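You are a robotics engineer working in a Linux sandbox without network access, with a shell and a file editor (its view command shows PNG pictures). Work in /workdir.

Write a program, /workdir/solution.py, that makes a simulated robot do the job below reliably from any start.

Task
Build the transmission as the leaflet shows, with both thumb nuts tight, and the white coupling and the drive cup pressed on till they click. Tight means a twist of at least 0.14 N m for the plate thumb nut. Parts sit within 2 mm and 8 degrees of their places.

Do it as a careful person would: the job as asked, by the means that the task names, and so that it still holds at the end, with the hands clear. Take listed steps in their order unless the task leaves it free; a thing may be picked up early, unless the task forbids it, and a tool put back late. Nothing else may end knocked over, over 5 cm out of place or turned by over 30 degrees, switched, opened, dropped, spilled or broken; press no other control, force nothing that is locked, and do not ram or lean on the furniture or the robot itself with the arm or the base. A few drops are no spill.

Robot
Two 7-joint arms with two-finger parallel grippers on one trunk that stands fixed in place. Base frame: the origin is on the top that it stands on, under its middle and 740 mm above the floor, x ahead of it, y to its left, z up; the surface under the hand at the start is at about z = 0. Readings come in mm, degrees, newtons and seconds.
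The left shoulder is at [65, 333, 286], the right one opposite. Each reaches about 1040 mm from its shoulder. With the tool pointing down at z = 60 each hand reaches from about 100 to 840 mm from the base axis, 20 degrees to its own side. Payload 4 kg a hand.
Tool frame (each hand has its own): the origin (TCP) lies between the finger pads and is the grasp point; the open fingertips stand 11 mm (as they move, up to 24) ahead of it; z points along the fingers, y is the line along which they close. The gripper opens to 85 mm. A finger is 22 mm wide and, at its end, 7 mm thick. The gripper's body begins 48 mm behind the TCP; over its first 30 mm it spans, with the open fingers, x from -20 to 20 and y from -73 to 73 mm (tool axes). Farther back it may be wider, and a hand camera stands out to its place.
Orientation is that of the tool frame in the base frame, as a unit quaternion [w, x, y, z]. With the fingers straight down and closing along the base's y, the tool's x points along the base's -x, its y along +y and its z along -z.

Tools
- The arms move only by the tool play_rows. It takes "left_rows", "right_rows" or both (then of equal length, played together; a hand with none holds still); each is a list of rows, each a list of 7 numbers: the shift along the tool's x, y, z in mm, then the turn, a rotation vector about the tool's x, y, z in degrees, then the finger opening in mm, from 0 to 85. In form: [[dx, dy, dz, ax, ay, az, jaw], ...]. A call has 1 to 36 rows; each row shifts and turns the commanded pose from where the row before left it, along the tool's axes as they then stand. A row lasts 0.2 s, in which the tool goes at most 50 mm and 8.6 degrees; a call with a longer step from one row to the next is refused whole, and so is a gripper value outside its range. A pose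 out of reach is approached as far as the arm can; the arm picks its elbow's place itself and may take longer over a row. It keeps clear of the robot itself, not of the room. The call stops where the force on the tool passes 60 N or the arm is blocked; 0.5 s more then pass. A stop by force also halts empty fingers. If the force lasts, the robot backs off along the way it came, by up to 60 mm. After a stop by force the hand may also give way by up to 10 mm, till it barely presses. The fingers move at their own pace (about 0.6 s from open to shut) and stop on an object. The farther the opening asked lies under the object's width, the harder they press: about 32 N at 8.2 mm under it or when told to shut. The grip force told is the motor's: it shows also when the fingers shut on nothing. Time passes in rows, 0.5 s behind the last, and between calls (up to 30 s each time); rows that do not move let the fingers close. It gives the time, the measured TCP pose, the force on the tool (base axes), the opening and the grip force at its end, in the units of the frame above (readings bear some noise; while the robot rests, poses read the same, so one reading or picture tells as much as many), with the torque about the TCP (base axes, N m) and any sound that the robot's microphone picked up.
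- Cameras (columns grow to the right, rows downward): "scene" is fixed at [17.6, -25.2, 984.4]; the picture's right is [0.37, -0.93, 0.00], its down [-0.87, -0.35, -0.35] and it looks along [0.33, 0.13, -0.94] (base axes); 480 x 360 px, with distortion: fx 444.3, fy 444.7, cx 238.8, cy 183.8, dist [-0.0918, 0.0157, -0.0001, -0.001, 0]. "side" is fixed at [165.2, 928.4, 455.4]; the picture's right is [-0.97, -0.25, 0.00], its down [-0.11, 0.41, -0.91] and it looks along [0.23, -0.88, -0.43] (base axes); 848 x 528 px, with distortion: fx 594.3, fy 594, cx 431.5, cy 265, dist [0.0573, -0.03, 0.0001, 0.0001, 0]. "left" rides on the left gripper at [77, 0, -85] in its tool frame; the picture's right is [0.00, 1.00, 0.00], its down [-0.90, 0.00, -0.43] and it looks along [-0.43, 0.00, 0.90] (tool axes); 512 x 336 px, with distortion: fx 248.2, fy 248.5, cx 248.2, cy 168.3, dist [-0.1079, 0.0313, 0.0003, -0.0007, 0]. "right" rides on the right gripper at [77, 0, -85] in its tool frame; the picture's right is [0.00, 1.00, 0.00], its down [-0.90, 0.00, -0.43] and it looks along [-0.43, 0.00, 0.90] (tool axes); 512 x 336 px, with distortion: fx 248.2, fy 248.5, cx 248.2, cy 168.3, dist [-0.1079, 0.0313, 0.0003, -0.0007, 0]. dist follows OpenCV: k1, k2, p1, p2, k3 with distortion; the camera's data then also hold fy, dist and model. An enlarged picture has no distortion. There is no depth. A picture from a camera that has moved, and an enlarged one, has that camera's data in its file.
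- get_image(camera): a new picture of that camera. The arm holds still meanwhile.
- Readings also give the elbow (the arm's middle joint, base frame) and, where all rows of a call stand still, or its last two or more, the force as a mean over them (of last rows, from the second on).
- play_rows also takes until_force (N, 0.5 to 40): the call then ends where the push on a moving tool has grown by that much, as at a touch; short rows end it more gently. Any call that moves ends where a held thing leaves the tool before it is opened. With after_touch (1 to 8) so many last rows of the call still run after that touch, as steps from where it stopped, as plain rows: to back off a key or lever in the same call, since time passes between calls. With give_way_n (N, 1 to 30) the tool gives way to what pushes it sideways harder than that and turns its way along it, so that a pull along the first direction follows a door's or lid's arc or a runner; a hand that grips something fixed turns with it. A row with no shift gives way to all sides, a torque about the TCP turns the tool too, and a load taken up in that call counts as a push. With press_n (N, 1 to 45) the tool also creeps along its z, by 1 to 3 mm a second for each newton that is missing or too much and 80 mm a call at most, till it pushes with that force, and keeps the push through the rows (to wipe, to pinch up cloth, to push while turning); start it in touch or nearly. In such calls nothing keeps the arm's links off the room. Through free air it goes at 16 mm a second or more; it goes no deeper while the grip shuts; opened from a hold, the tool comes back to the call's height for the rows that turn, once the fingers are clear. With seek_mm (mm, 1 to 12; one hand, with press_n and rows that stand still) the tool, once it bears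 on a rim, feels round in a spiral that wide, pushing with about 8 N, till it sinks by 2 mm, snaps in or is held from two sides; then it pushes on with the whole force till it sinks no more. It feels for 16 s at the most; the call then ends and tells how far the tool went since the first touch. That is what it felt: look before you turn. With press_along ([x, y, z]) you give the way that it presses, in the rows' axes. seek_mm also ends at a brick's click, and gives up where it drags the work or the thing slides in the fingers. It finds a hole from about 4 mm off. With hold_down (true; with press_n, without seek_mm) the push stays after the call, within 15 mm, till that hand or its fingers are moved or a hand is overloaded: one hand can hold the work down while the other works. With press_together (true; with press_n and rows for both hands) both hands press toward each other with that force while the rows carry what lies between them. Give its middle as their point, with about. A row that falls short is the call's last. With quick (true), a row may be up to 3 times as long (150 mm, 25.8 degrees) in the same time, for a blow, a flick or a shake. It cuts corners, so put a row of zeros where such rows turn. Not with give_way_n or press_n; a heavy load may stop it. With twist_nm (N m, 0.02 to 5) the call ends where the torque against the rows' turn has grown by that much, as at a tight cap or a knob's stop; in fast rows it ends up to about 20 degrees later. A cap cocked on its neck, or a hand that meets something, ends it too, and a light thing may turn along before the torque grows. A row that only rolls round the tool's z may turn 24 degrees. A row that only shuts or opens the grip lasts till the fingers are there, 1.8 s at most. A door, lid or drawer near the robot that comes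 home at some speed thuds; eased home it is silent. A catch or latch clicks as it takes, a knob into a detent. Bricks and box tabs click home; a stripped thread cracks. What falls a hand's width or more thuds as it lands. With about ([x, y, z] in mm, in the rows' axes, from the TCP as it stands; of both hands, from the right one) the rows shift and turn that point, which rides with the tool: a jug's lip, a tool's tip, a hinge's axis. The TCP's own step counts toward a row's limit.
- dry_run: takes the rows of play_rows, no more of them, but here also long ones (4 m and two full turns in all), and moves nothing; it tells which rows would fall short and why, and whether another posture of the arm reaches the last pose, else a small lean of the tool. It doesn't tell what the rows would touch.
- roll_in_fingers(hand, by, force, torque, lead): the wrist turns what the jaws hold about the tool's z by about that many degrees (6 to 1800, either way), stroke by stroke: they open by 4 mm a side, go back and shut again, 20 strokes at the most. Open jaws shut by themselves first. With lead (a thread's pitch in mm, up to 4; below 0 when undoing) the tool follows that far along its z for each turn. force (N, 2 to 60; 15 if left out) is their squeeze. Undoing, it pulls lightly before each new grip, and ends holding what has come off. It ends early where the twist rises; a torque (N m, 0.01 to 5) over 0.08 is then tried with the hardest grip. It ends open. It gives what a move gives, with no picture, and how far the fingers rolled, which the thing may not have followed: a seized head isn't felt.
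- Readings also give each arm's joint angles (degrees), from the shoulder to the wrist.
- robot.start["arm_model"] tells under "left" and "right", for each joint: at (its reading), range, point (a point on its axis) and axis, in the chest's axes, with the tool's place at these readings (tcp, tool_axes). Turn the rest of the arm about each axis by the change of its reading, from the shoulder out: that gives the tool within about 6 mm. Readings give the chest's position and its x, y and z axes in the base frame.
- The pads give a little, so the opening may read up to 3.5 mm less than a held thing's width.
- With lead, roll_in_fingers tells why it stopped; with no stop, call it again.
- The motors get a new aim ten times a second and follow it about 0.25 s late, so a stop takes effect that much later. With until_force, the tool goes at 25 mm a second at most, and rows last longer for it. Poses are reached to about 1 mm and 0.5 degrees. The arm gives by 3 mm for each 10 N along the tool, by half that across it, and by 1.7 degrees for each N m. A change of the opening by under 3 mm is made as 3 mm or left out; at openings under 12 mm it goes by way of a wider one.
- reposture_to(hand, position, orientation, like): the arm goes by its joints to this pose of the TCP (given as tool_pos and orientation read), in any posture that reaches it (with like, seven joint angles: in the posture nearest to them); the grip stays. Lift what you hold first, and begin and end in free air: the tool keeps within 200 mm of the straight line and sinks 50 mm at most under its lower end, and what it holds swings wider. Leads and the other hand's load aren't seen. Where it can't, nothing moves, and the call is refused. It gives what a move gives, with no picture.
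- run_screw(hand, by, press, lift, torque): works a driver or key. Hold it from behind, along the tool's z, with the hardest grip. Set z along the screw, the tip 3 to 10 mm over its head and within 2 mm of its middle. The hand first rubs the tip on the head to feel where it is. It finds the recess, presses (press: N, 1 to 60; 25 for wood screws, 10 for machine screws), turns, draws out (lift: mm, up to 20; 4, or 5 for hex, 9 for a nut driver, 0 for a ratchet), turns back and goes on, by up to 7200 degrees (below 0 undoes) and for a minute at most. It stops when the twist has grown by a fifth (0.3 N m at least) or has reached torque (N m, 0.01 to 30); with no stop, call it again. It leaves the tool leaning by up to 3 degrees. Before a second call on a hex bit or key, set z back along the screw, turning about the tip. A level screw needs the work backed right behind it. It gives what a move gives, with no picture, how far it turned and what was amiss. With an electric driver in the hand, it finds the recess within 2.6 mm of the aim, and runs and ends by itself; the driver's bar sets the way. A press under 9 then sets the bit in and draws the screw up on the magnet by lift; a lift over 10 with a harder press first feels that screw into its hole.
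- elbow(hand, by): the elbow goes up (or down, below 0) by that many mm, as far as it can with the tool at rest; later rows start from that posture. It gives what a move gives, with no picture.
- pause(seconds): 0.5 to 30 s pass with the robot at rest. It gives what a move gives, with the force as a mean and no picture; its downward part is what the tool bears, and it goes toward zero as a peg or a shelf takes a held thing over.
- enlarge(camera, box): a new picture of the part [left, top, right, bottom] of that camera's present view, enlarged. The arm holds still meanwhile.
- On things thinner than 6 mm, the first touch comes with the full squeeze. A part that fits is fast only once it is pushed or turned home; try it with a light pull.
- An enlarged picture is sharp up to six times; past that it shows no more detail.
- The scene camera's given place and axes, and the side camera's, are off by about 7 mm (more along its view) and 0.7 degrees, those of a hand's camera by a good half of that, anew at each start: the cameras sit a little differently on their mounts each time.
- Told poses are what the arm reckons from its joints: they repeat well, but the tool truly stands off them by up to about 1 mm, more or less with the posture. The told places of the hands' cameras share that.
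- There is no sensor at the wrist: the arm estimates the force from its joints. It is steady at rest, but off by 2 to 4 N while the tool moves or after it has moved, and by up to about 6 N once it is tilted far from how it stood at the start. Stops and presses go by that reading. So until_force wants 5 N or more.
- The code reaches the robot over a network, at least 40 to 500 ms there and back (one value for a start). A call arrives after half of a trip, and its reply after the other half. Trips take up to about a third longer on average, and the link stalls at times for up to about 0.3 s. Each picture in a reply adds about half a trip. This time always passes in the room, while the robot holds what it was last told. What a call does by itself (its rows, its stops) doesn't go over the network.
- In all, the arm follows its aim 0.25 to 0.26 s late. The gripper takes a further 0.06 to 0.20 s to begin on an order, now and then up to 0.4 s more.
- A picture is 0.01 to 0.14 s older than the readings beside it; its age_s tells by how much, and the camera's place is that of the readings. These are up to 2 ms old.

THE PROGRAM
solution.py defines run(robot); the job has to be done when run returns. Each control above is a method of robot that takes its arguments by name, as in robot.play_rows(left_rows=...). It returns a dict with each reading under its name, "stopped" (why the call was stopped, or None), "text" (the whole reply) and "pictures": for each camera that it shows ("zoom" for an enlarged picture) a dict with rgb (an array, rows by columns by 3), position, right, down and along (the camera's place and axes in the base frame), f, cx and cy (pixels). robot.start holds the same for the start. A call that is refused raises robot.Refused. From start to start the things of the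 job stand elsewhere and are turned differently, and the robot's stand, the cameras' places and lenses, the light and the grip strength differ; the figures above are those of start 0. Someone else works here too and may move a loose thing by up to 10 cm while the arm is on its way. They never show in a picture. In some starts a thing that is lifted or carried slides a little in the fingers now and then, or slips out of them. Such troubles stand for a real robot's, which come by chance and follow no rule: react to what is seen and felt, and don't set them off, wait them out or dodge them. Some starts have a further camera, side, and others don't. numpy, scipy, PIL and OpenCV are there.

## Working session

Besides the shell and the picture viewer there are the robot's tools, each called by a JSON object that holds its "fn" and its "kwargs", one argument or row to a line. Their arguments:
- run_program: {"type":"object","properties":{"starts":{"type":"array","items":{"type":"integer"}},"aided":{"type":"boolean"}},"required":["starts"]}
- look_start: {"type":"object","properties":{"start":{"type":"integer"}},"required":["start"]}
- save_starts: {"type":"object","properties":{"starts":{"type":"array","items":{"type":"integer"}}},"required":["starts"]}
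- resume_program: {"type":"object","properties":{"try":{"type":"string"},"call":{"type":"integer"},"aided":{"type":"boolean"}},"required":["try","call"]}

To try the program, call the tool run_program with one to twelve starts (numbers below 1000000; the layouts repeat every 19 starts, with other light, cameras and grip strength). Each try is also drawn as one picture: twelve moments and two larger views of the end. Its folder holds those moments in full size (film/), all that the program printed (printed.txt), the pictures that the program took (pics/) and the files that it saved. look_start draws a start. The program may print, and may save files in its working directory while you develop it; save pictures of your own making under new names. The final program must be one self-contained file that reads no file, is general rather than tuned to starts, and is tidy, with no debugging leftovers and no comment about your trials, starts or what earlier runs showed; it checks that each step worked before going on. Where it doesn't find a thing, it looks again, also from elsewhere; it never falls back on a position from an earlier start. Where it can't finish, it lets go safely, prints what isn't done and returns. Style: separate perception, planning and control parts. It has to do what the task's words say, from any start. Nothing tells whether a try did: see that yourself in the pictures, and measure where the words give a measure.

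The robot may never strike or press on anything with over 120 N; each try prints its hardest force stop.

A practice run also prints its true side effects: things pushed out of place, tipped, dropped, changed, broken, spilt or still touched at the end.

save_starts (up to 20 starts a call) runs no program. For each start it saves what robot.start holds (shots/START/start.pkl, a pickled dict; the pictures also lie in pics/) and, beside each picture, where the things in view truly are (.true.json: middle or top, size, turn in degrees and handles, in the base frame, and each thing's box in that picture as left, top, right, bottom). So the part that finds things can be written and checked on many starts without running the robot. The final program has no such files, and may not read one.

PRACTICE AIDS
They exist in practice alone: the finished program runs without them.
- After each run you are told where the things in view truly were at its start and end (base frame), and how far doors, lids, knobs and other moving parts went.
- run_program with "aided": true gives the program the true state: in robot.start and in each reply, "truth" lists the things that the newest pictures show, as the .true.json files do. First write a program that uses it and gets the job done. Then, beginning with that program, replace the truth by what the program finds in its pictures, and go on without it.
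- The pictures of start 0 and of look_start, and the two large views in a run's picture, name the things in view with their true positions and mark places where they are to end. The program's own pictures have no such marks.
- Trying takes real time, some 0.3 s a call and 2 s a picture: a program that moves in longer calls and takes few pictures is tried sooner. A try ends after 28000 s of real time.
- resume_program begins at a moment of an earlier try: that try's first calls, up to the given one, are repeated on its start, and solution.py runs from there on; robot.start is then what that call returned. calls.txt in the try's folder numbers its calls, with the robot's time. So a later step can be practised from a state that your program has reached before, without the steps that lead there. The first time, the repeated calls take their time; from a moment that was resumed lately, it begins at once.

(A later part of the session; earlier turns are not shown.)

```bash
cd /workdir; ls; wc -l src/*.py dev/*.py; cat src/a_head.py src/b_kit.py
```

```text
dev
pics
runs
shots
solution.py
src
start0
   198 src/a_head.py
   179 src/b_kit.py
   312 src/c_see.py
   357 src/d_scene.py
    53 src/e_plan.py
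   305 src/f_grasp.py
   209 src/g_arm.py
   157 src/h_job.py
    56 dev/ba.py
    14 dev/cal_test.py
     7 dev/chart.py
    24 dev/col.py
    44 dev/common.py
    12 dev/crops.py
    16 dev/dbg.py
    68 dev/fit0.py
    18 dev/g1.py
    26 dev/g2.py
    46 dev/g3.py
    31 dev/kin0.py
    18 dev/leaf.py
    60 dev/lib0.py
     8 dev/mk.py
    13 dev/mont.py
    26 dev/plan_test.py
     9 dev/q1.py
    25 dev/scene_test.py
    11 dev/show.py
   121 dev/t_debug.py
    31 dev/t_survey.py
    15 dev/x_jit.py
  2469 total
"""Builds the crawler transmission shown on the leaflet, with two arms and their hand cameras.

Parts of this file: geometry, the kit, perception, planning, control and the job.
Lengths are in mm and angles in degrees; a pose is a 4 x 4 matrix.
"""
import itertools
import math
from dataclasses import dataclass, field
from enum import IntEnum
from functools import cache, cached_property

import cv2
import numpy as np
from scipy import ndimage
from scipy.spatial.transform import Rotation


class Trouble(Exception):
    """A step did not go as planned, and may be tried again."""


class GiveUp(Exception):
    """The job cannot be finished."""


# ======================================================================================
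# Geometry
# ======================================================================================

def frame(rotation=np.eye(3), position=(0, 0, 0)):
    pose = np.eye(4)
    pose[:3, :3], pose[:3, 3] = rotation, position
    return pose


def inverse(pose):
    return np.linalg.inv(pose)


def apply(pose, points):
    return np.asarray(points) @ pose[:3, :3].T + pose[:3, 3]


def shift(x=0.0, y=0.0, z=0.0):
    return frame(position=(x, y, z))


def turn(axis, degrees):
    return frame(Rotation.from_euler(axis, degrees, degrees=True).as_matrix())


def twist(step):
    """The pose for a shift (first three numbers) and a rotation vector (last three)."""
    return frame(Rotation.from_rotvec(step[3:], degrees=True).as_matrix(), step[:3])


def untwist(pose):
    return np.r_[pose[:3, 3], Rotation.from_matrix(pose[:3, :3]).as_rotvec(degrees=True)]


def unit(vectors):
    return vectors / (np.linalg.norm(vectors, axis=-1, keepdims=True) + 1e-12)


def angle_between(a, b):
    return math.degrees(math.acos(np.clip(np.dot(a, b), -1, 1)))


def lean(pose):
    """The angle between a pose's z and the vertical."""
    return angle_between(pose[:3, 2], (0, 0, 1))


def heading(pose):
    return math.degrees(math.atan2(pose[1, 0], pose[0, 0]))


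def along(start, end):
    """A pose at the start whose z points to the end."""
    return frame(Rotation.align_vectors([end - start], [(0, 0, 1)])[0].as_matrix(), start)


def spun_like(pose, other):
    """The pose, turned about its z so that its x comes nearest to the other's."""
    return pose @ turn("z", heading(inverse(pose) @ other))


def grid(*axes):
    return np.stack(np.meshgrid(*axes, indexing="ij"), -1).reshape(-1, len(axes)).astype(float)


def span(reach, step):
    count = math.ceil(reach / step)
    return np.arange(-count, count + 1) * step


def circle(radius, z, x=0.0):
    """Edge samples (point and tangent) on a level circle."""
    angle = np.linspace(0, 2 * np.pi, max(16, int(5 * radius)), endpoint=False)
    cos, sin = np.cos(angle), np.sin(angle)
    return np.stack([x + radius * cos, radius * sin, z + 0 * angle, -sin, cos, 0 * angle], 1)


def line(start, end, step):
    start, end = np.array(start, float), np.array(end, float)
    count = max(2, int(np.linalg.norm(end - start) / step))
    share = (np.arange(count) + 0.5)[:, None] / count
    return np.hstack([start + share * (end - start), np.tile(unit(end - start), (count, 1))])


def polygon(corners, z, step=2.5):
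    return np.vstack([line((*a, z), (*b, z), step) for a, b in zip(corners, corners[1:] + corners[:1])])


class Shape:
    """A union of upright cylinders (x, y, radius, z0, z1) and boxes (low corner, high corner),
    with its sharp edges and, from the lowest up, its bores (x, radius, z0, z1)."""

    def __init__(self, edges=(), cylinders=(), boxes=(), bores=()):
        self.edges = np.vstack([np.zeros((0, 6)), *edges])
        self.cylinders, self.bores = list(cylinders), list(bores)
        self.boxes = [(np.array(low, float), np.array(high, float)) for low, high in boxes]
        bounds = self.boxes + [((x - r, y - r, z0), (x + r, y + r, z1)) for x, y, r, z0, z1 in self.cylinders]
        self.low, self.high = np.min([b[0] for b in bounds], 0), np.max([b[1] for b in bounds], 0)
        self.middle = (self.low + self.high) / 2
        self.size = np.linalg.norm(self.high - self.low) / 2

    def corners(self):
        return grid(*zip(self.low, self.high))

    def distance(self, points):
        """The distance of points from the solid; below zero inside it."""
        nearest = np.full(points.shape[:-1], np.inf)
        gaps = [np.maximum(low - points, points - high) for low, high in self.boxes]
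        for x, y, radius, z0, z1 in self.cylinders:
            gaps.append(np.stack([np.hypot(points[..., 0] - x, points[..., 1] - y) - radius,
                                  np.maximum(z0 - points[..., 2], points[..., 2] - z1)], -1))
        for gap in gaps:
            outside = np.sqrt((np.maximum(gap, 0) ** 2).sum(-1))
            nearest = np.minimum(nearest, outside + np.minimum(gap.max(-1), 0))
        return nearest

    def hides(self, points, eye, margin):
        """Which points the solid, grown by a margin, hides from the eye."""
        points, hidden = points.copy(), np.zeros(len(points), bool)
        for x, radius, z0, z1 in self.bores:
            within = (np.hypot(points[:, 0] - x, points[:, 1]) < radius + 0.1) & \
                     (points[:, 2] > z0 - 0.1) & (points[:, 2] < z1)
            inner = points[within]
            points[within] = inner + (eye - inner) * ((z1 - inner[:, 2]) / (eye[2] - inner[:, 2]))[:, None]
            hidden |= within & (np.hypot(points[:, 0] - x, points[:, 1]) > radius + 0.1)
        ray = eye - points + 1e-9
        for low, high in self.boxes:
            a, b = (low - margin - points) / ray, (high + margin - points) / ray
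            hidden |= np.maximum(np.minimum(a, b).max(1), 0) < np.minimum(np.maximum(a, b).min(1), 1)
        for x, y, radius, z0, z1 in self.cylinders:
            a, b = (z0 - margin - points[:, 2]) / ray[:, 2], (z1 + margin - points[:, 2]) / ray[:, 2]
            enter, leave = np.maximum(np.minimum(a, b), 0), np.minimum(np.maximum(a, b), 1)
            off, flat = points[:, :2] - (x, y), ray[:, :2]
            closest = np.clip(-(off * flat).sum(1) / (flat ** 2).sum(1), enter, leave)
            hidden |= (enter < leave) & (((off + closest[:, None] * flat) ** 2).sum(1) < (radius + margin) ** 2)
        return hidden

    def outline(self, eye):
        """Samples of the edges and silhouettes that an eye sees."""
        samples = [self.edges]
        for x, y, radius, z0, z1 in self.cylinders:
            away = math.hypot(eye[0] - x, eye[1] - y)
            if away > radius + 0.15 * abs(eye[2] - z1):
                for side in (-1, 1):
                    angle = math.atan2(eye[1] - y, eye[0] - x) + side * math.acos(radius / away)
                    foot = (x + radius * math.cos(angle), y + radius * math.sin(angle))
                    step = 1.2 * math.hypot(away, eye[2] - z1) / away
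                    samples.append(line((*foot, z0), (*foot, z1), step))
        samples = np.vstack(samples)
        return samples[~self.hides(samples[:, :3], eye, -0.15)]


@dataclass(eq=False)
class Solid:
    shape: Shape
    pose: np.ndarray

    @property
    def middle(self):
        return apply(self.pose, self.shape.middle)

    def corners(self):
        return apply(self.pose, self.shape.corners())

    def distance(self, points):
        return self.shape.distance(apply(inverse(self.pose), points))

    def hides(self, points, eye, margin=0.7):
        back = inverse(self.pose)
        return self.shape.hides(apply(back, points), apply(back, eye), margin)


# ======================================================================================
# The kit and the robot's own measures
# ======================================================================================

POCKETS = (-39.0, -11.0, 29.0)  # along the base, from its MOTOR end
STUDS = (-74.0, 74.0)
LOWER_TOP, UPPER_TOP, PLATE_THICKNESS, POCKET_DEPTH, STUD_TOP = 24.0, 63.0, 8.0, 4.0, 69.0
MAT_TOP, PEG_SHOULDER, PLATE_REST = 7.0, 14.0, 15.0
HUB_FOOT, PUSH_FIT = 8.7, 8.0  # how far a shaft stands out under its hub, and goes into cup or coupling


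Colour = IntEnum("Colour", "WOOD MAT RED BLUE BRASS GREY BLACK GLARE OTHER", start=0)


def plate_shape(bottom, on_block):
    """One of the two red plates; the lower one comes with its block and studs."""
    top = bottom + PLATE_THICKNESS
    floor = top - POCKET_DEPTH
    centres = ((72, 12), (-72, 12), (-72, -12), (72, -12))
    rim = [(x + 15.9 * math.cos(a), y + 15.9 * math.sin(a)) for quarter, (x, y) in enumerate(centres)
           for a in np.radians(90 * quarter + 22.5 * np.arange(5))]
    edges = [polygon(rim, top), polygon(rim, bottom)]
    edges += [circle(r, z, x) for x in POCKETS for r, z in ((11.55, top), (6.5, floor), (6.5, bottom))]
    bores = [(x, *bore) for x in POCKETS for bore in ((6.5, bottom, floor), (11.55, floor, top))]
    boxes = [((-87.9, -12, bottom), (87.9, 12, top)), ((-72, -27.9, bottom), (72, 27.9, top))]
    cylinders = [(x, y, 15.7, bottom, top) for x, y in centres]
    if on_block:
        edges.append(polygon([(97.6, 41.8), (-97.6, 41.8), (-97.6, -41.8), (97.6, -41.8)], bottom - 0.4, 4))
        edges += [circle(2.05, STUD_TOP, x) for x in STUDS]
        boxes.append(((-97.6, -41.8, 0), (97.6, 41.8, bottom - 0.4)))
        cylinders += [(x, 0, 2.9, top, STUD_TOP - 1) for x in STUDS]
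    else:
        edges += [circle(3.6, z, x) for x in STUDS for z in (top, bottom)]
        bores += [(x, 3.6, bottom, top) for x in STUDS]
    return Shape(edges, cylinders, boxes, bores)


def round_shape(cylinders, rims):
    return Shape([circle(*rim) for rim in rims], [(0, 0, *cylinder) for cylinder in cylinders])


def gear_shape(radius, height):
    return round_shape([(3.75, 1.1, height - 1.1), (5.75, HUB_FOOT, 35), (radius, 15, 27)],
                       [(2.6, height), (3.75, height - 1.1), (5.75, 35), (5.75, 27), (radius, 27),
                        (radius, 15), (5.75, 15), (5.75, HUB_FOOT), (3.75, 1.1), (2.6, 0)])


@dataclass(eq=False)
class Kind:
    """A sort of part. Its frame has the origin in the middle of its foot and z along its axis."""
    name: str
    shape: Shape
    height: float
    zones: tuple = ()          # where it may be gripped, the best first: (z0, z1, width)
    hold: float = 8.0          # the length of contact with the pads that is wanted
    drop: float = 0.0          # how far over its seat it may be let go
    reversible: bool = False   # whether either end may be the top
    most_tilt: float = 90.0    # the largest angle between tool and axis when it is fitted
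    colours: tuple = ()        # its own colour first, then those of shade and reflections
    rests: tuple = ()          # the leans in which it can lie when it isn't upright


STEEL = (Colour.GREY, Colour.BLACK, Colour.WOOD, Colour.MAT, Colour.RED)
BRASS = (Colour.BRASS, Colour.GREY, Colour.BLACK, Colour.WOOD, Colour.OTHER)
BLACK = (Colour.BLACK, Colour.GREY)
BASE = Kind("base", plate_shape(LOWER_TOP - PLATE_THICKNESS, True), STUD_TOP)
PLATE = Kind("upper plate", plate_shape(0, False), 8, ((0, 8, 56),), most_tilt=0)
BEARING = Kind("bearing", round_shape([(10.95, 0, 7)], [(r, z) for r in (10.8, 9.45, 5.55, 4.45) for z in (0, 7)]),
               7, ((0, 7, 22),), 4.5, 2.5, True, 20, (Colour.BLUE, *STEEL), (30, 90))
SMALL_GEAR = Kind("small gear", gear_shape(12.8, 56), 56, ((37, 55, 7.5), (15, 27, 23)), 15,
                  colours=BRASS, rests=(63, 90, 105))
IDLER_GEAR = Kind("idler gear", gear_shape(16.8, 48), 48, ((37, 47, 7.5), (15, 27, 31)), 10,
                  colours=STEEL, rests=(52, 90, 119))
LARGE_GEAR = Kind("large gear", gear_shape(24.8, 56), 56, ((37, 55, 7.5), (15, 27, 47)), 15,
                  colours=BLACK, rests=(37, 90, 124))
SLEEVE = Kind("sleeve", round_shape([(7.8, 0, 31)], [(r, z) for r in (7.75, 4.15) for z in (0, 31)]),
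              31, ((0, 31, 15.5),), 14, reversible=True, colours=STEEL, rests=(30, 90))
NUT = Kind("thumb nut", round_shape([(10, 0.5, 13)], [(10, 13), (3.2, 13), (10, 0.5), (3.2, 0)]),
           13, ((1, 13, 20),), 8, reversible=True, most_tilt=0, colours=BRASS, rests=(34, 90))
CUP = Kind("drive cup", round_shape([(8.95, 0, 21)], [(8.9, 21), (6.75, 21), (5.95, 20.2), (8.9, 0)]),
           21, ((0, 21, 18),), 12, most_tilt=0, colours=BLACK, rests=(30, 90))
COUPLING = Kind("coupling", round_shape([(8, 0, 9.4), (5.5, 9.4, 13.9)],
                                        [(8, 0), (8, 3.9), (8, 5.8), (8, 9.4), (5.5, 13.9), (4.5, 15)]),
                15, ((0, 9.4, 16),), 7, most_tilt=0, colours=(Colour.GREY,), rests=(30, 90))
ROUND_KINDS = (BEARING, LARGE_GEAR, IDLER_GEAR, SMALL_GEAR, SLEEVE, NUT, CUP, COUPLING)


@dataclass(eq=False)
class Part(Solid):
    kind: Kind = None
    score: float = 0.0


def part_at(kind, pose, score=0.0):
    return Part(kind.shape, pose, kind, score)


@dataclass(eq=False)
class Slot:
    """A part's place in the finished transmission, in the base's frame."""
    name: str
    kind: Kind
    x: float
    z: float
    host: Kind     # what it goes on or into
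    mouth: float   # the height at which its foot first meets the assembly
    filled: bool = False

    def pose(self, base):
        return base @ shift(self.x, 0, self.z)


def leaflet_steps():
    """The slots in the leaflet's order."""
    shafts, ends = list(zip(("motor", "idler", "axle"), POCKETS)), list(zip(("motor", "axle"), STUDS))
    gears = list(zip((SMALL_GEAR, IDLER_GEAR, LARGE_GEAR), POCKETS))
    lower, upper = LOWER_TOP - POCKET_DEPTH, UPPER_TOP - POCKET_DEPTH
    gear_foot = lower + BEARING.height - HUB_FOOT
    shaft_top = gear_foot + SMALL_GEAR.height
    return [*(Slot(f"lower {name} bearing", BEARING, x, lower, BASE, LOWER_TOP) for name, x in shafts),
            *(Slot(gear.name, gear, x, gear_foot, BEARING, lower + BEARING.height) for gear, x in gears),
            *(Slot(f"sleeve at the {name} end", SLEEVE, x, LOWER_TOP, BASE, STUD_TOP) for name, x in ends),
            Slot("upper plate", PLATE, 0, UPPER_TOP - PLATE_THICKNESS, BASE, shaft_top),
            *(Slot(f"upper {name} bearing", BEARING, x, upper, PLATE, shaft_top) for name, x in shafts),
            *(Slot(f"thumb nut at the {name} end", NUT, x, UPPER_TOP, BASE, STUD_TOP) for name, x in ends),
            Slot("drive cup", CUP, POCKETS[2], shaft_top - PUSH_FIT, BEARING, shaft_top),
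            Slot("coupling", COUPLING, POCKETS[0], shaft_top - PUSH_FIT, BEARING, shaft_top)]


def box(low, high, pose=np.eye(4)):
    return Solid(Shape(boxes=[(low, high)]), pose)


def post(radius, bottom, top, pose):
    return Solid(Shape(cylinders=[(0, 0, radius, bottom, top)]), pose)


def leaflet_stand(foot, width):
    """The leaning leaflet and the room behind it, from the middle of its front edge."""
    return box((0, -width / 2, -20), (250, width / 2, 305), foot @ turn("y", 25))


COLUMNS = {hand: Solid(Shape(cylinders=[(0, 0, 49, 0, 200), (0, 0, 64, 200, 345)]), shift(60, y))
           for hand, y in (("left", 330), ("right", -330))}
MAST = [post(52, 0, 85, shift()), box((-110, -28, 80), (77, 28, 108)), post(22, 0, 1000, shift(z=105) @ turn("y", -14))]
TOOL_DOWN = turn("y", 180)
FULL_OPENING, PAD_HALF_WIDTH, PAD_LENGTH, WRIST_LENGTH = 85.0, 11.0, 37.5, 310.0


def fingertip(opening):
    """How far the fingertips stand ahead of the TCP."""
    return math.sqrt(57.15 ** 2 - (opening / 2 - 6) ** 2) - 32.85


def finger_shape(opening):
    """The fingers and their links, as they block the hand camera's view."""
    half, tip = opening / 2, fingertip(opening)
    boxes = []
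    for side in (-1, 1):
        for width, inner, outer, near, far in ((11, 0, 7.5, 0, 38), (7.5, 7, 13, 6, 42), (14, 2, 31, 37, 56),
                                               (20, -8, 42, 56, 75)):
            y = sorted((side * (half + inner), side * (half + outer)))
            boxes.append(((-width, y[0], tip - far), (width, y[1], tip - near)))
    return Shape(boxes=boxes)


@cache
def hand_points(opening):
    """Points on the surface of the hand, in the tool's frame; close together at the fingertips."""
    body = [((-20, -73, -97), (20, 73, -48)), ((-38, -38, -175), (38, 38, -95)), ((-57, -15, -122), (-35, 15, -82)),
            ((35, -14, -118), (97, 14, -82)), ((30, -46, -175), (79, 46, -125))]
    found = []
    for low, high in finger_shape(opening).boxes + body:
        step = 4.5 if high[2] > fingertip(opening) - 10 else 14
        points = grid(*(np.linspace(a, b, 2 * math.ceil((b - a) / step / 2) + 1) for a, b in zip(low, high)))
        found.append(points[(np.isclose(points, low) | np.isclose(points, high)).sum(1) >= 2 - (step < 5)])
    return np.vstack(found)
```

```bash
cd /workdir; cat src/c_see.py
```

```text
# ======================================================================================
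# Perception: fitting the kit's shapes to the edges in pictures
# ======================================================================================

EDGE_LEVEL = 0.012  # the slope of root brightness, per pixel, that counts as half an edge
DIRECTIONS = 12


def slopes(rgb, blur):
    root = cv2.GaussianBlur(np.sqrt(rgb.astype(np.float32) / 255), (0, 0), blur)
    return cv2.Sobel(root, -1, 1, 0, scale=1 / 8), cv2.Sobel(root, -1, 0, 1, scale=1 / 8)


def edge_strength(gx, gy, nx, ny):
    """How much more the colour changes along the normal (nx, ny) than across it."""
    along, across = gx * nx + gy * ny, gy * nx - gx * ny
    return np.maximum(np.sqrt((along ** 2).sum(-1)) - np.sqrt((across ** 2).sum(-1)), 0)


def sample(image, pixels, method=cv2.INTER_LINEAR):
    """The image's values at a table of pixel places."""
    pixels = pixels.astype(np.float32)
    return cv2.remap(image, pixels[..., 0], pixels[..., 1], method)


def tints(rgb):
    """The logarithms of red and of blue over green."""
    soft = cv2.GaussianBlur(rgb, (0, 0), 0.8).astype(np.float32) + 4
    return np.log(soft[..., ::2] / soft[..., 1:2])


def wood_tint(views):
    """The tint of the table, as the commonest warm one in pictures of it."""
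    found = np.concatenate([tints(view.rgb)[::4, ::4].reshape(-1, 2) for view in views])
    warm = found[(found[:, 0] - found[:, 1] > 0.15) & (found[:, 0] < 0.5)]
    tint = np.percentile(warm[:, 0], 55), np.percentile(warm[:, 1], 40)
    return np.median(warm[np.linalg.norm(warm - tint, axis=1) < 0.11], 0)


def colour_classes(rgb, wood):
    """Sorts the pixels by their tint against the table's, which takes the camera's colour cast out."""
    red, blue = np.moveaxis(tints(rgb) - wood, -1, 0)
    light = rgb[..., 1]
    classes = np.full(light.shape, Colour.OTHER, np.uint8)
    classes[(abs(red + 0.1) < 0.13) & (abs(blue - 0.25) < 0.2)] = Colour.GREY
    classes[(abs(red) < 0.25) & (blue < -0.1)] = Colour.BRASS
    classes[(abs(red) < 0.09) & (blue > -0.18) & (blue < 0.12)] = Colour.WOOD
    classes[(red < -0.1) & (blue > 0.5)] = Colour.BLUE
    classes[np.hypot(red + 0.39, blue - 0.34) < 0.14] = Colour.MAT
    bare = light[(classes == Colour.WOOD) | (classes == Colour.MAT)]
    usual, bright = np.percentile(bare, (50, 85)) if len(bare) > 500 else (150, 180)
    classes[light < 0.36 * usual] = Colour.BLACK
    classes[light > min(1.25 * bright, 249)] = Colour.GLARE
    classes[(red > 0.3) & (blue > 0)] = Colour.RED
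    return classes


def camera_pose(picture):
    axes = np.stack([picture["right"], picture["down"], picture["along"]], 1)
    return frame(Rotation.from_matrix(axes).as_matrix(), picture["position"])


class Camera:
    """A hand camera: its lens, its mounting on the tool and the tint that the table has in it."""

    def __init__(self, picture, reading):
        self.lens, self.pairs = picture, []
        self.correction, self.wood = np.eye(4), None
        self.learn(picture, reading)

    def learn(self, picture, reading):
        """The camera's place is told more exactly than the tool's. From all pairs of the two so far,
        this tells the mounting from the bias of the tool's readings."""
        self.pairs.append((reading, camera_pose(picture)))
        tools, cameras = np.array(self.pairs).swapaxes(0, 1)
        rows = np.vstack([*(np.hstack([tool[:3, :3], np.eye(3)]) for tool in tools), np.diag([0.3, 0.3, 3], 3)[:3]])
        offsets = np.r_[(cameras - tools)[:, :3, 3].ravel(), 0, 0, 0]
        place, self.bias = np.linalg.lstsq(rows, offsets, rcond=None)[0].reshape(2, 3)
        self.mount = frame(Rotation.from_matrix((inverse(tools) @ cameras)[:, :3, :3]).mean().as_matrix(), place)

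    @property
    def size(self):
        return np.array(self.lens["rgb"].shape[1::-1], float)

    def pixels(self, points, tool):
        local = apply(inverse(tool @ self.mount @ self.correction), points)
        flat = local[:, :2] / np.maximum(local[:, 2:], 30)
        square = np.minimum((flat ** 2).sum(1, keepdims=True), 2)
        k1, k2 = self.lens.get("dist", (0, 0))[:2]
        return flat * (1 + k1 * square + k2 * square ** 2) * self.lens["f"] + (self.lens["cx"], self.lens["cy"])

    def would_show(self, points, tool, hiders):
        """The share of the points that a picture from a tool pose would show."""
        pixels, eye = self.pixels(points, tool), (tool @ self.mount @ self.correction)[:3, 3]
        shown = ((pixels > 8) & (pixels < self.size - 8)).all(1)
        for solid in hiders:
            shown &= ~solid.hides(points, eye)
        return shown.mean()

    def box_around(self, points, tool):
        """The part of the picture that holds the points, as far as the camera's field does."""
        pixels, whole = self.pixels(points, tool), self.size
        low, high = np.clip(pixels.min(0), 0, whole), np.clip(pixels.max(0), 0, whole)
        size = whole * np.clip(((high - low + 6) / whole).max(), 1 / 6, 1)
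        corner = np.clip((low + high - size) / 2, 0, whole - size)
        return [*corner, *(corner + size)]


class View:
    """An enlarged picture with its pinhole camera and the solids of the hand that stand in it."""

    def __init__(self, picture, camera, blockers=()):
        self.rgb, self.focal = picture["rgb"], picture["f"]
        self.centre = np.array([picture["cx"], picture["cy"]])
        self.told, self.camera, self.blockers = camera_pose(picture), camera, blockers
        self.tables = {}

    @cached_property
    def slopes(self):
        return slopes(self.rgb, 0.8)

    @cached_property
    def colours(self):
        return colour_classes(self.rgb, self.camera.wood)

    @property
    def pose(self):
        return self.told @ self.camera.correction

    @property
    def tool(self):
        return self.told @ inverse(self.camera.mount)

    @property
    def eye(self):
        return self.pose[:3, 3]

    def project(self, points):
        local = apply(inverse(self.pose), points)
        return self.centre + self.focal * local[..., :2] / np.maximum(local[..., 2:], 1)

    def on_level(self, pixels, z):
        """Where the rays through pixels meet the level z."""
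        flat = (np.asarray(pixels, float) - self.centre) / self.focal
        rays = np.concatenate([flat, np.ones_like(flat[..., :1])], -1) @ self.pose[:3, :3].T
        return self.eye + rays * (z - self.eye[2]) / rays[..., 2:]

    def grain(self, point):
        """The size of a pixel at a point."""
        return max(apply(inverse(self.pose), point)[2], 1) / self.focal

    def shows(self, points, hiders=()):
        pixels, eye = self.project(points), self.eye
        shown = ((pixels > 3) & (pixels < np.array(self.rgb.shape[1::-1]) - 4)).all(-1)
        rays = unit(points - eye)
        for solid in (*self.blockers, *hiders):
            way = solid.middle - eye
            near = shown & (way @ way - (rays @ way) ** 2 < (solid.shape.size + 2) ** 2)
            if near.any():
                shown[near] = ~solid.hides(points[near], eye)
        return shown

    def outline(self, shape, pose, hiders=()):
        """The shape's visible edge samples: points, tangents and normals in the picture."""
        samples = shape.outline(apply(inverse(pose), self.eye))
        points, tangents = apply(pose, samples[:, :3]), samples[:, 3:] @ pose[:3, :3].T
        shown = self.shows(points, hiders)
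        points, tangents = points[shown], tangents[shown]
        normals = unit(self.project(points + 0.1 * tangents) - self.project(points))[:, ::-1] * (1, -1)
        return points, tangents, normals

    def match(self, shape, pose, hiders, reach):
        """For each edge sample: its point, the way across the edge, how far along that way
        the best edge in the picture lies, and how clear that edge is."""
        points, tangents, normals = self.outline(shape, pose, hiders)
        across = unit(np.cross(points - self.eye, tangents))
        if not len(points):
            return points, across, np.zeros(0), np.zeros(0)
        grain = self.grain(points.mean(0))
        reach = max(reach, 1.5 * grain)
        steps = span(reach, 0.6 * grain)
        pixels = self.project(points[:, None] + across[:, None] * steps[:, None])
        profile = edge_strength(*(sample(slope, pixels) for slope in self.slopes), *normals.T[:, :, None, None])
        before, here, after = profile[:, :-2], profile[:, 1:-1], profile[:, 2:]
        clear = np.where((here >= before) & (here > after), here ** 2 / (here ** 2 + EDGE_LEVEL ** 2), 0)
        best = np.arange(len(points)), (clear * here ** 0.25 * np.exp(-1.5 * (steps[1:-1] / reach) ** 2)).argmax(1)
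        bend = np.minimum(before[best] - 2 * here[best] + after[best], -1e-9)
        offset = steps[1:-1][best[1]] + 0.3 * grain * np.clip((before[best] - after[best]) / bend, -1, 1)
        return points, across, offset, clear[best]

    def silhouette(self, shape, pose):
        """The pixels that a round part covers."""
        covered = np.zeros(self.rgb.shape[:2], np.uint8)
        for _, _, radius, z0, z1 in shape.cylinders:
            rims = apply(pose, np.vstack([circle(radius, z0), circle(radius, z1)])[:, :3])
            cv2.fillConvexPoly(covered, cv2.convexHull(np.round(self.project(rims)).astype(np.int32)), 1)
        return covered

    def edge_table(self, scale):
        """For each edge direction, a reduced map that is near 1 close to such an edge."""
        if scale not in self.tables:
            small = cv2.resize(self.rgb, None, fx=1 / scale, fy=1 / scale, interpolation=cv2.INTER_AREA)
            gx, gy = slopes(small, 0.7)
            maps = []
            for angle in np.arange(DIRECTIONS) * np.pi / DIRECTIONS:
                strength = edge_strength(gx, gy, math.cos(angle), math.sin(angle)) ** 2
                clear = strength / (strength + (1.5 * EDGE_LEVEL) ** 2)
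                maps.append(np.pad((clear + cv2.dilate(clear, np.ones((3, 3)))) / 2, 1))
            self.tables[scale] = np.array(maps, np.float32)
        return self.tables[scale]

    def support(self, shape, pose, shifts, grain, hiders=(), most=150):
        """For each shift of the pose, the mean edge evidence along the outline; and its samples' count."""
        points, _, normals = self.outline(shape, pose, hiders)
        count = len(points)
        if not count:
            return np.zeros(len(shifts)), 0
        chosen = np.linspace(0, count - 1, min(count, most)).astype(int)
        points, normals = points[chosen], normals[chosen]
        scale = max(1, round(grain / self.grain(points.mean(0))))
        table = self.edge_table(scale)
        _, rows, columns = table.shape
        local = apply(inverse(self.pose), points).T.astype(np.float32)
        moved = (shifts @ self.pose[:3, :3]).T.astype(np.float32)[:, :, None]
        zoom = np.float32(self.focal / scale) / (local[2] + moved[2])
        cx, cy = np.float32((self.centre + 0.5) / scale + 1)
        column = np.clip((local[0] + moved[0]) * zoom + cx, 0, columns - 1).astype(np.int32)
        row = np.clip((local[1] + moved[1]) * zoom + cy, 0, rows - 1).astype(np.int32)
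        layer = np.round(np.arctan2(normals[:, 1], normals[:, 0]) * DIRECTIONS / np.pi).astype(np.int32) % DIRECTIONS
        return table.ravel()[(layer * rows + row) * columns + column].mean(1), count


def search(shape, poses, shifts, views, grain, hiders=()):
    """Of all the poses, each moved by all the shifts, the one that the edges support best."""
    best, best_score = poses[0], -1
    for pose in poses:
        found = [view.support(shape, pose, shifts, grain, hiders) for view in views]
        scores = sum(evidence * count for evidence, count in found) / (sum(count for _, count in found) + 20)
        if scores.max() > best_score:
            best, best_score = shift(*shifts[scores.argmax()]) @ pose, scores.max()
    return best


def levers(points, across, pivot):
    """How a small twist of the pivot's frame moves edge points across their edges."""
    local, way = apply(inverse(pivot), points), across @ pivot[:3, :3]
    return np.hstack([way, np.radians(np.cross(local, way))])


def robust_step(rows, offsets, weights, now, spread, reach):
    """The least-squares step that moves samples onto their edges, held to zero by the spread."""
    step, prior = np.zeros(len(now)), 1 / np.asarray(spread, float) ** 2
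    for width in (reach, reach / 2, reach / 3, reach / 3):
        trust = 4 * weights / (1 + ((rows @ step - offsets) / width) ** 2)
        step = np.linalg.solve(rows.T @ (rows * trust[:, None]) + np.diag(prior),
                               rows.T @ (offsets * trust) - prior * now)
    return step


def fit(shape, pose, views, spread, hiders=(), reaches=(1.5, 1.0, 0.7, 0.5, 0.4), expected=None, axes=np.eye(4)):
    """Refines a pose. The spread tells how far, along and about the axes, it may differ from the expected."""
    expected = pose if expected is None else expected
    anchor = frame(axes[:3, :3], apply(expected, shape.middle))
    for reach in reaches:
        found = map(np.concatenate, zip(*(view.match(shape, pose, hiders, reach) for view in views)))
        points, across, offsets, weights = found
        pivot = pose @ inverse(expected) @ anchor
        now = untwist(inverse(anchor) @ pivot)
        step = robust_step(levers(points, across, pivot), offsets, weights, now, spread, reach)
        pose = pivot @ twist(step) @ inverse(pivot) @ pose
    return pose


def agreement(shape, pose, views, hiders=(), tolerance=0.35):
    """The share of a shape's visible outline that lies on edges in the pictures."""
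    total, count = 0.0, 0
    for view in views:
        width = max(tolerance, view.grain(apply(pose, shape.middle)))
        _, _, offsets, weights = view.match(shape, pose, hiders, 1.5 * width)
        total += (weights * np.exp(-0.5 * (offsets / width) ** 2)).sum()
        count += len(weights)
    return total / (count + 15)


def calibrate(camera, views, base, hiders):
    """Corrects a hand camera's mounting from several views of the base. Returns the base's pose."""
    shape, shifts, seen = BASE.shape, grid(span(21, 1.5), span(21, 1.5), span(8, 4)), []
    camera.correction = np.eye(4)
    for view in views:
        rough = search(shape, [base @ turn("z", a) for a in (-2, 0, 2)], shifts, [view], 1.2, hiders)
        seen.append(fit(shape, rough, [view], (20, 20, 20, 0.3, 0.3, 5), hiders, (4, 3, 2, 1.5, 1, 0.7)))
    rows = np.vstack([np.hstack([np.eye(3)[:, :2], -view.told[:3, :3]]) for view in views])
    places = np.concatenate([pose[:3, 3] for pose in seen])
    trust = np.ones(len(places))
    for _ in range(5):
        solution = np.linalg.lstsq(rows * trust[:, None], places * trust, rcond=None)[0]
        trust = 1 / np.hypot(1, rows @ solution - places)
    spin = np.median([heading(inverse(base) @ pose) for pose in seen])
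    level = shift(*solution[:2]) @ turn("z", heading(base) + spin)
    state = np.r_[np.zeros(6), solution[2:], np.zeros(3)]
    spread = (20, 20, 0.05, 0.01, 0.01, 5, 10, 10, 10, 0.5, 0.5, 0.5)
    for reach in (3, 2.5, 2, 1.5, 1, 0.7, 0.6, 0.5):
        base, camera.correction, found = level @ twist(state[:6]), twist(state[6:]), []
        for view in views:
            points, across, offsets, weights = view.match(shape, base, hiders, reach)
            rows = np.hstack([levers(points, across, base), -levers(points, across, view.pose)])
            found.append((rows, offsets, weights))
        state = state + robust_step(*map(np.concatenate, zip(*found)), state, spread, reach)
    camera.correction = twist(state[6:])
    return level @ twist(state[:6])
```

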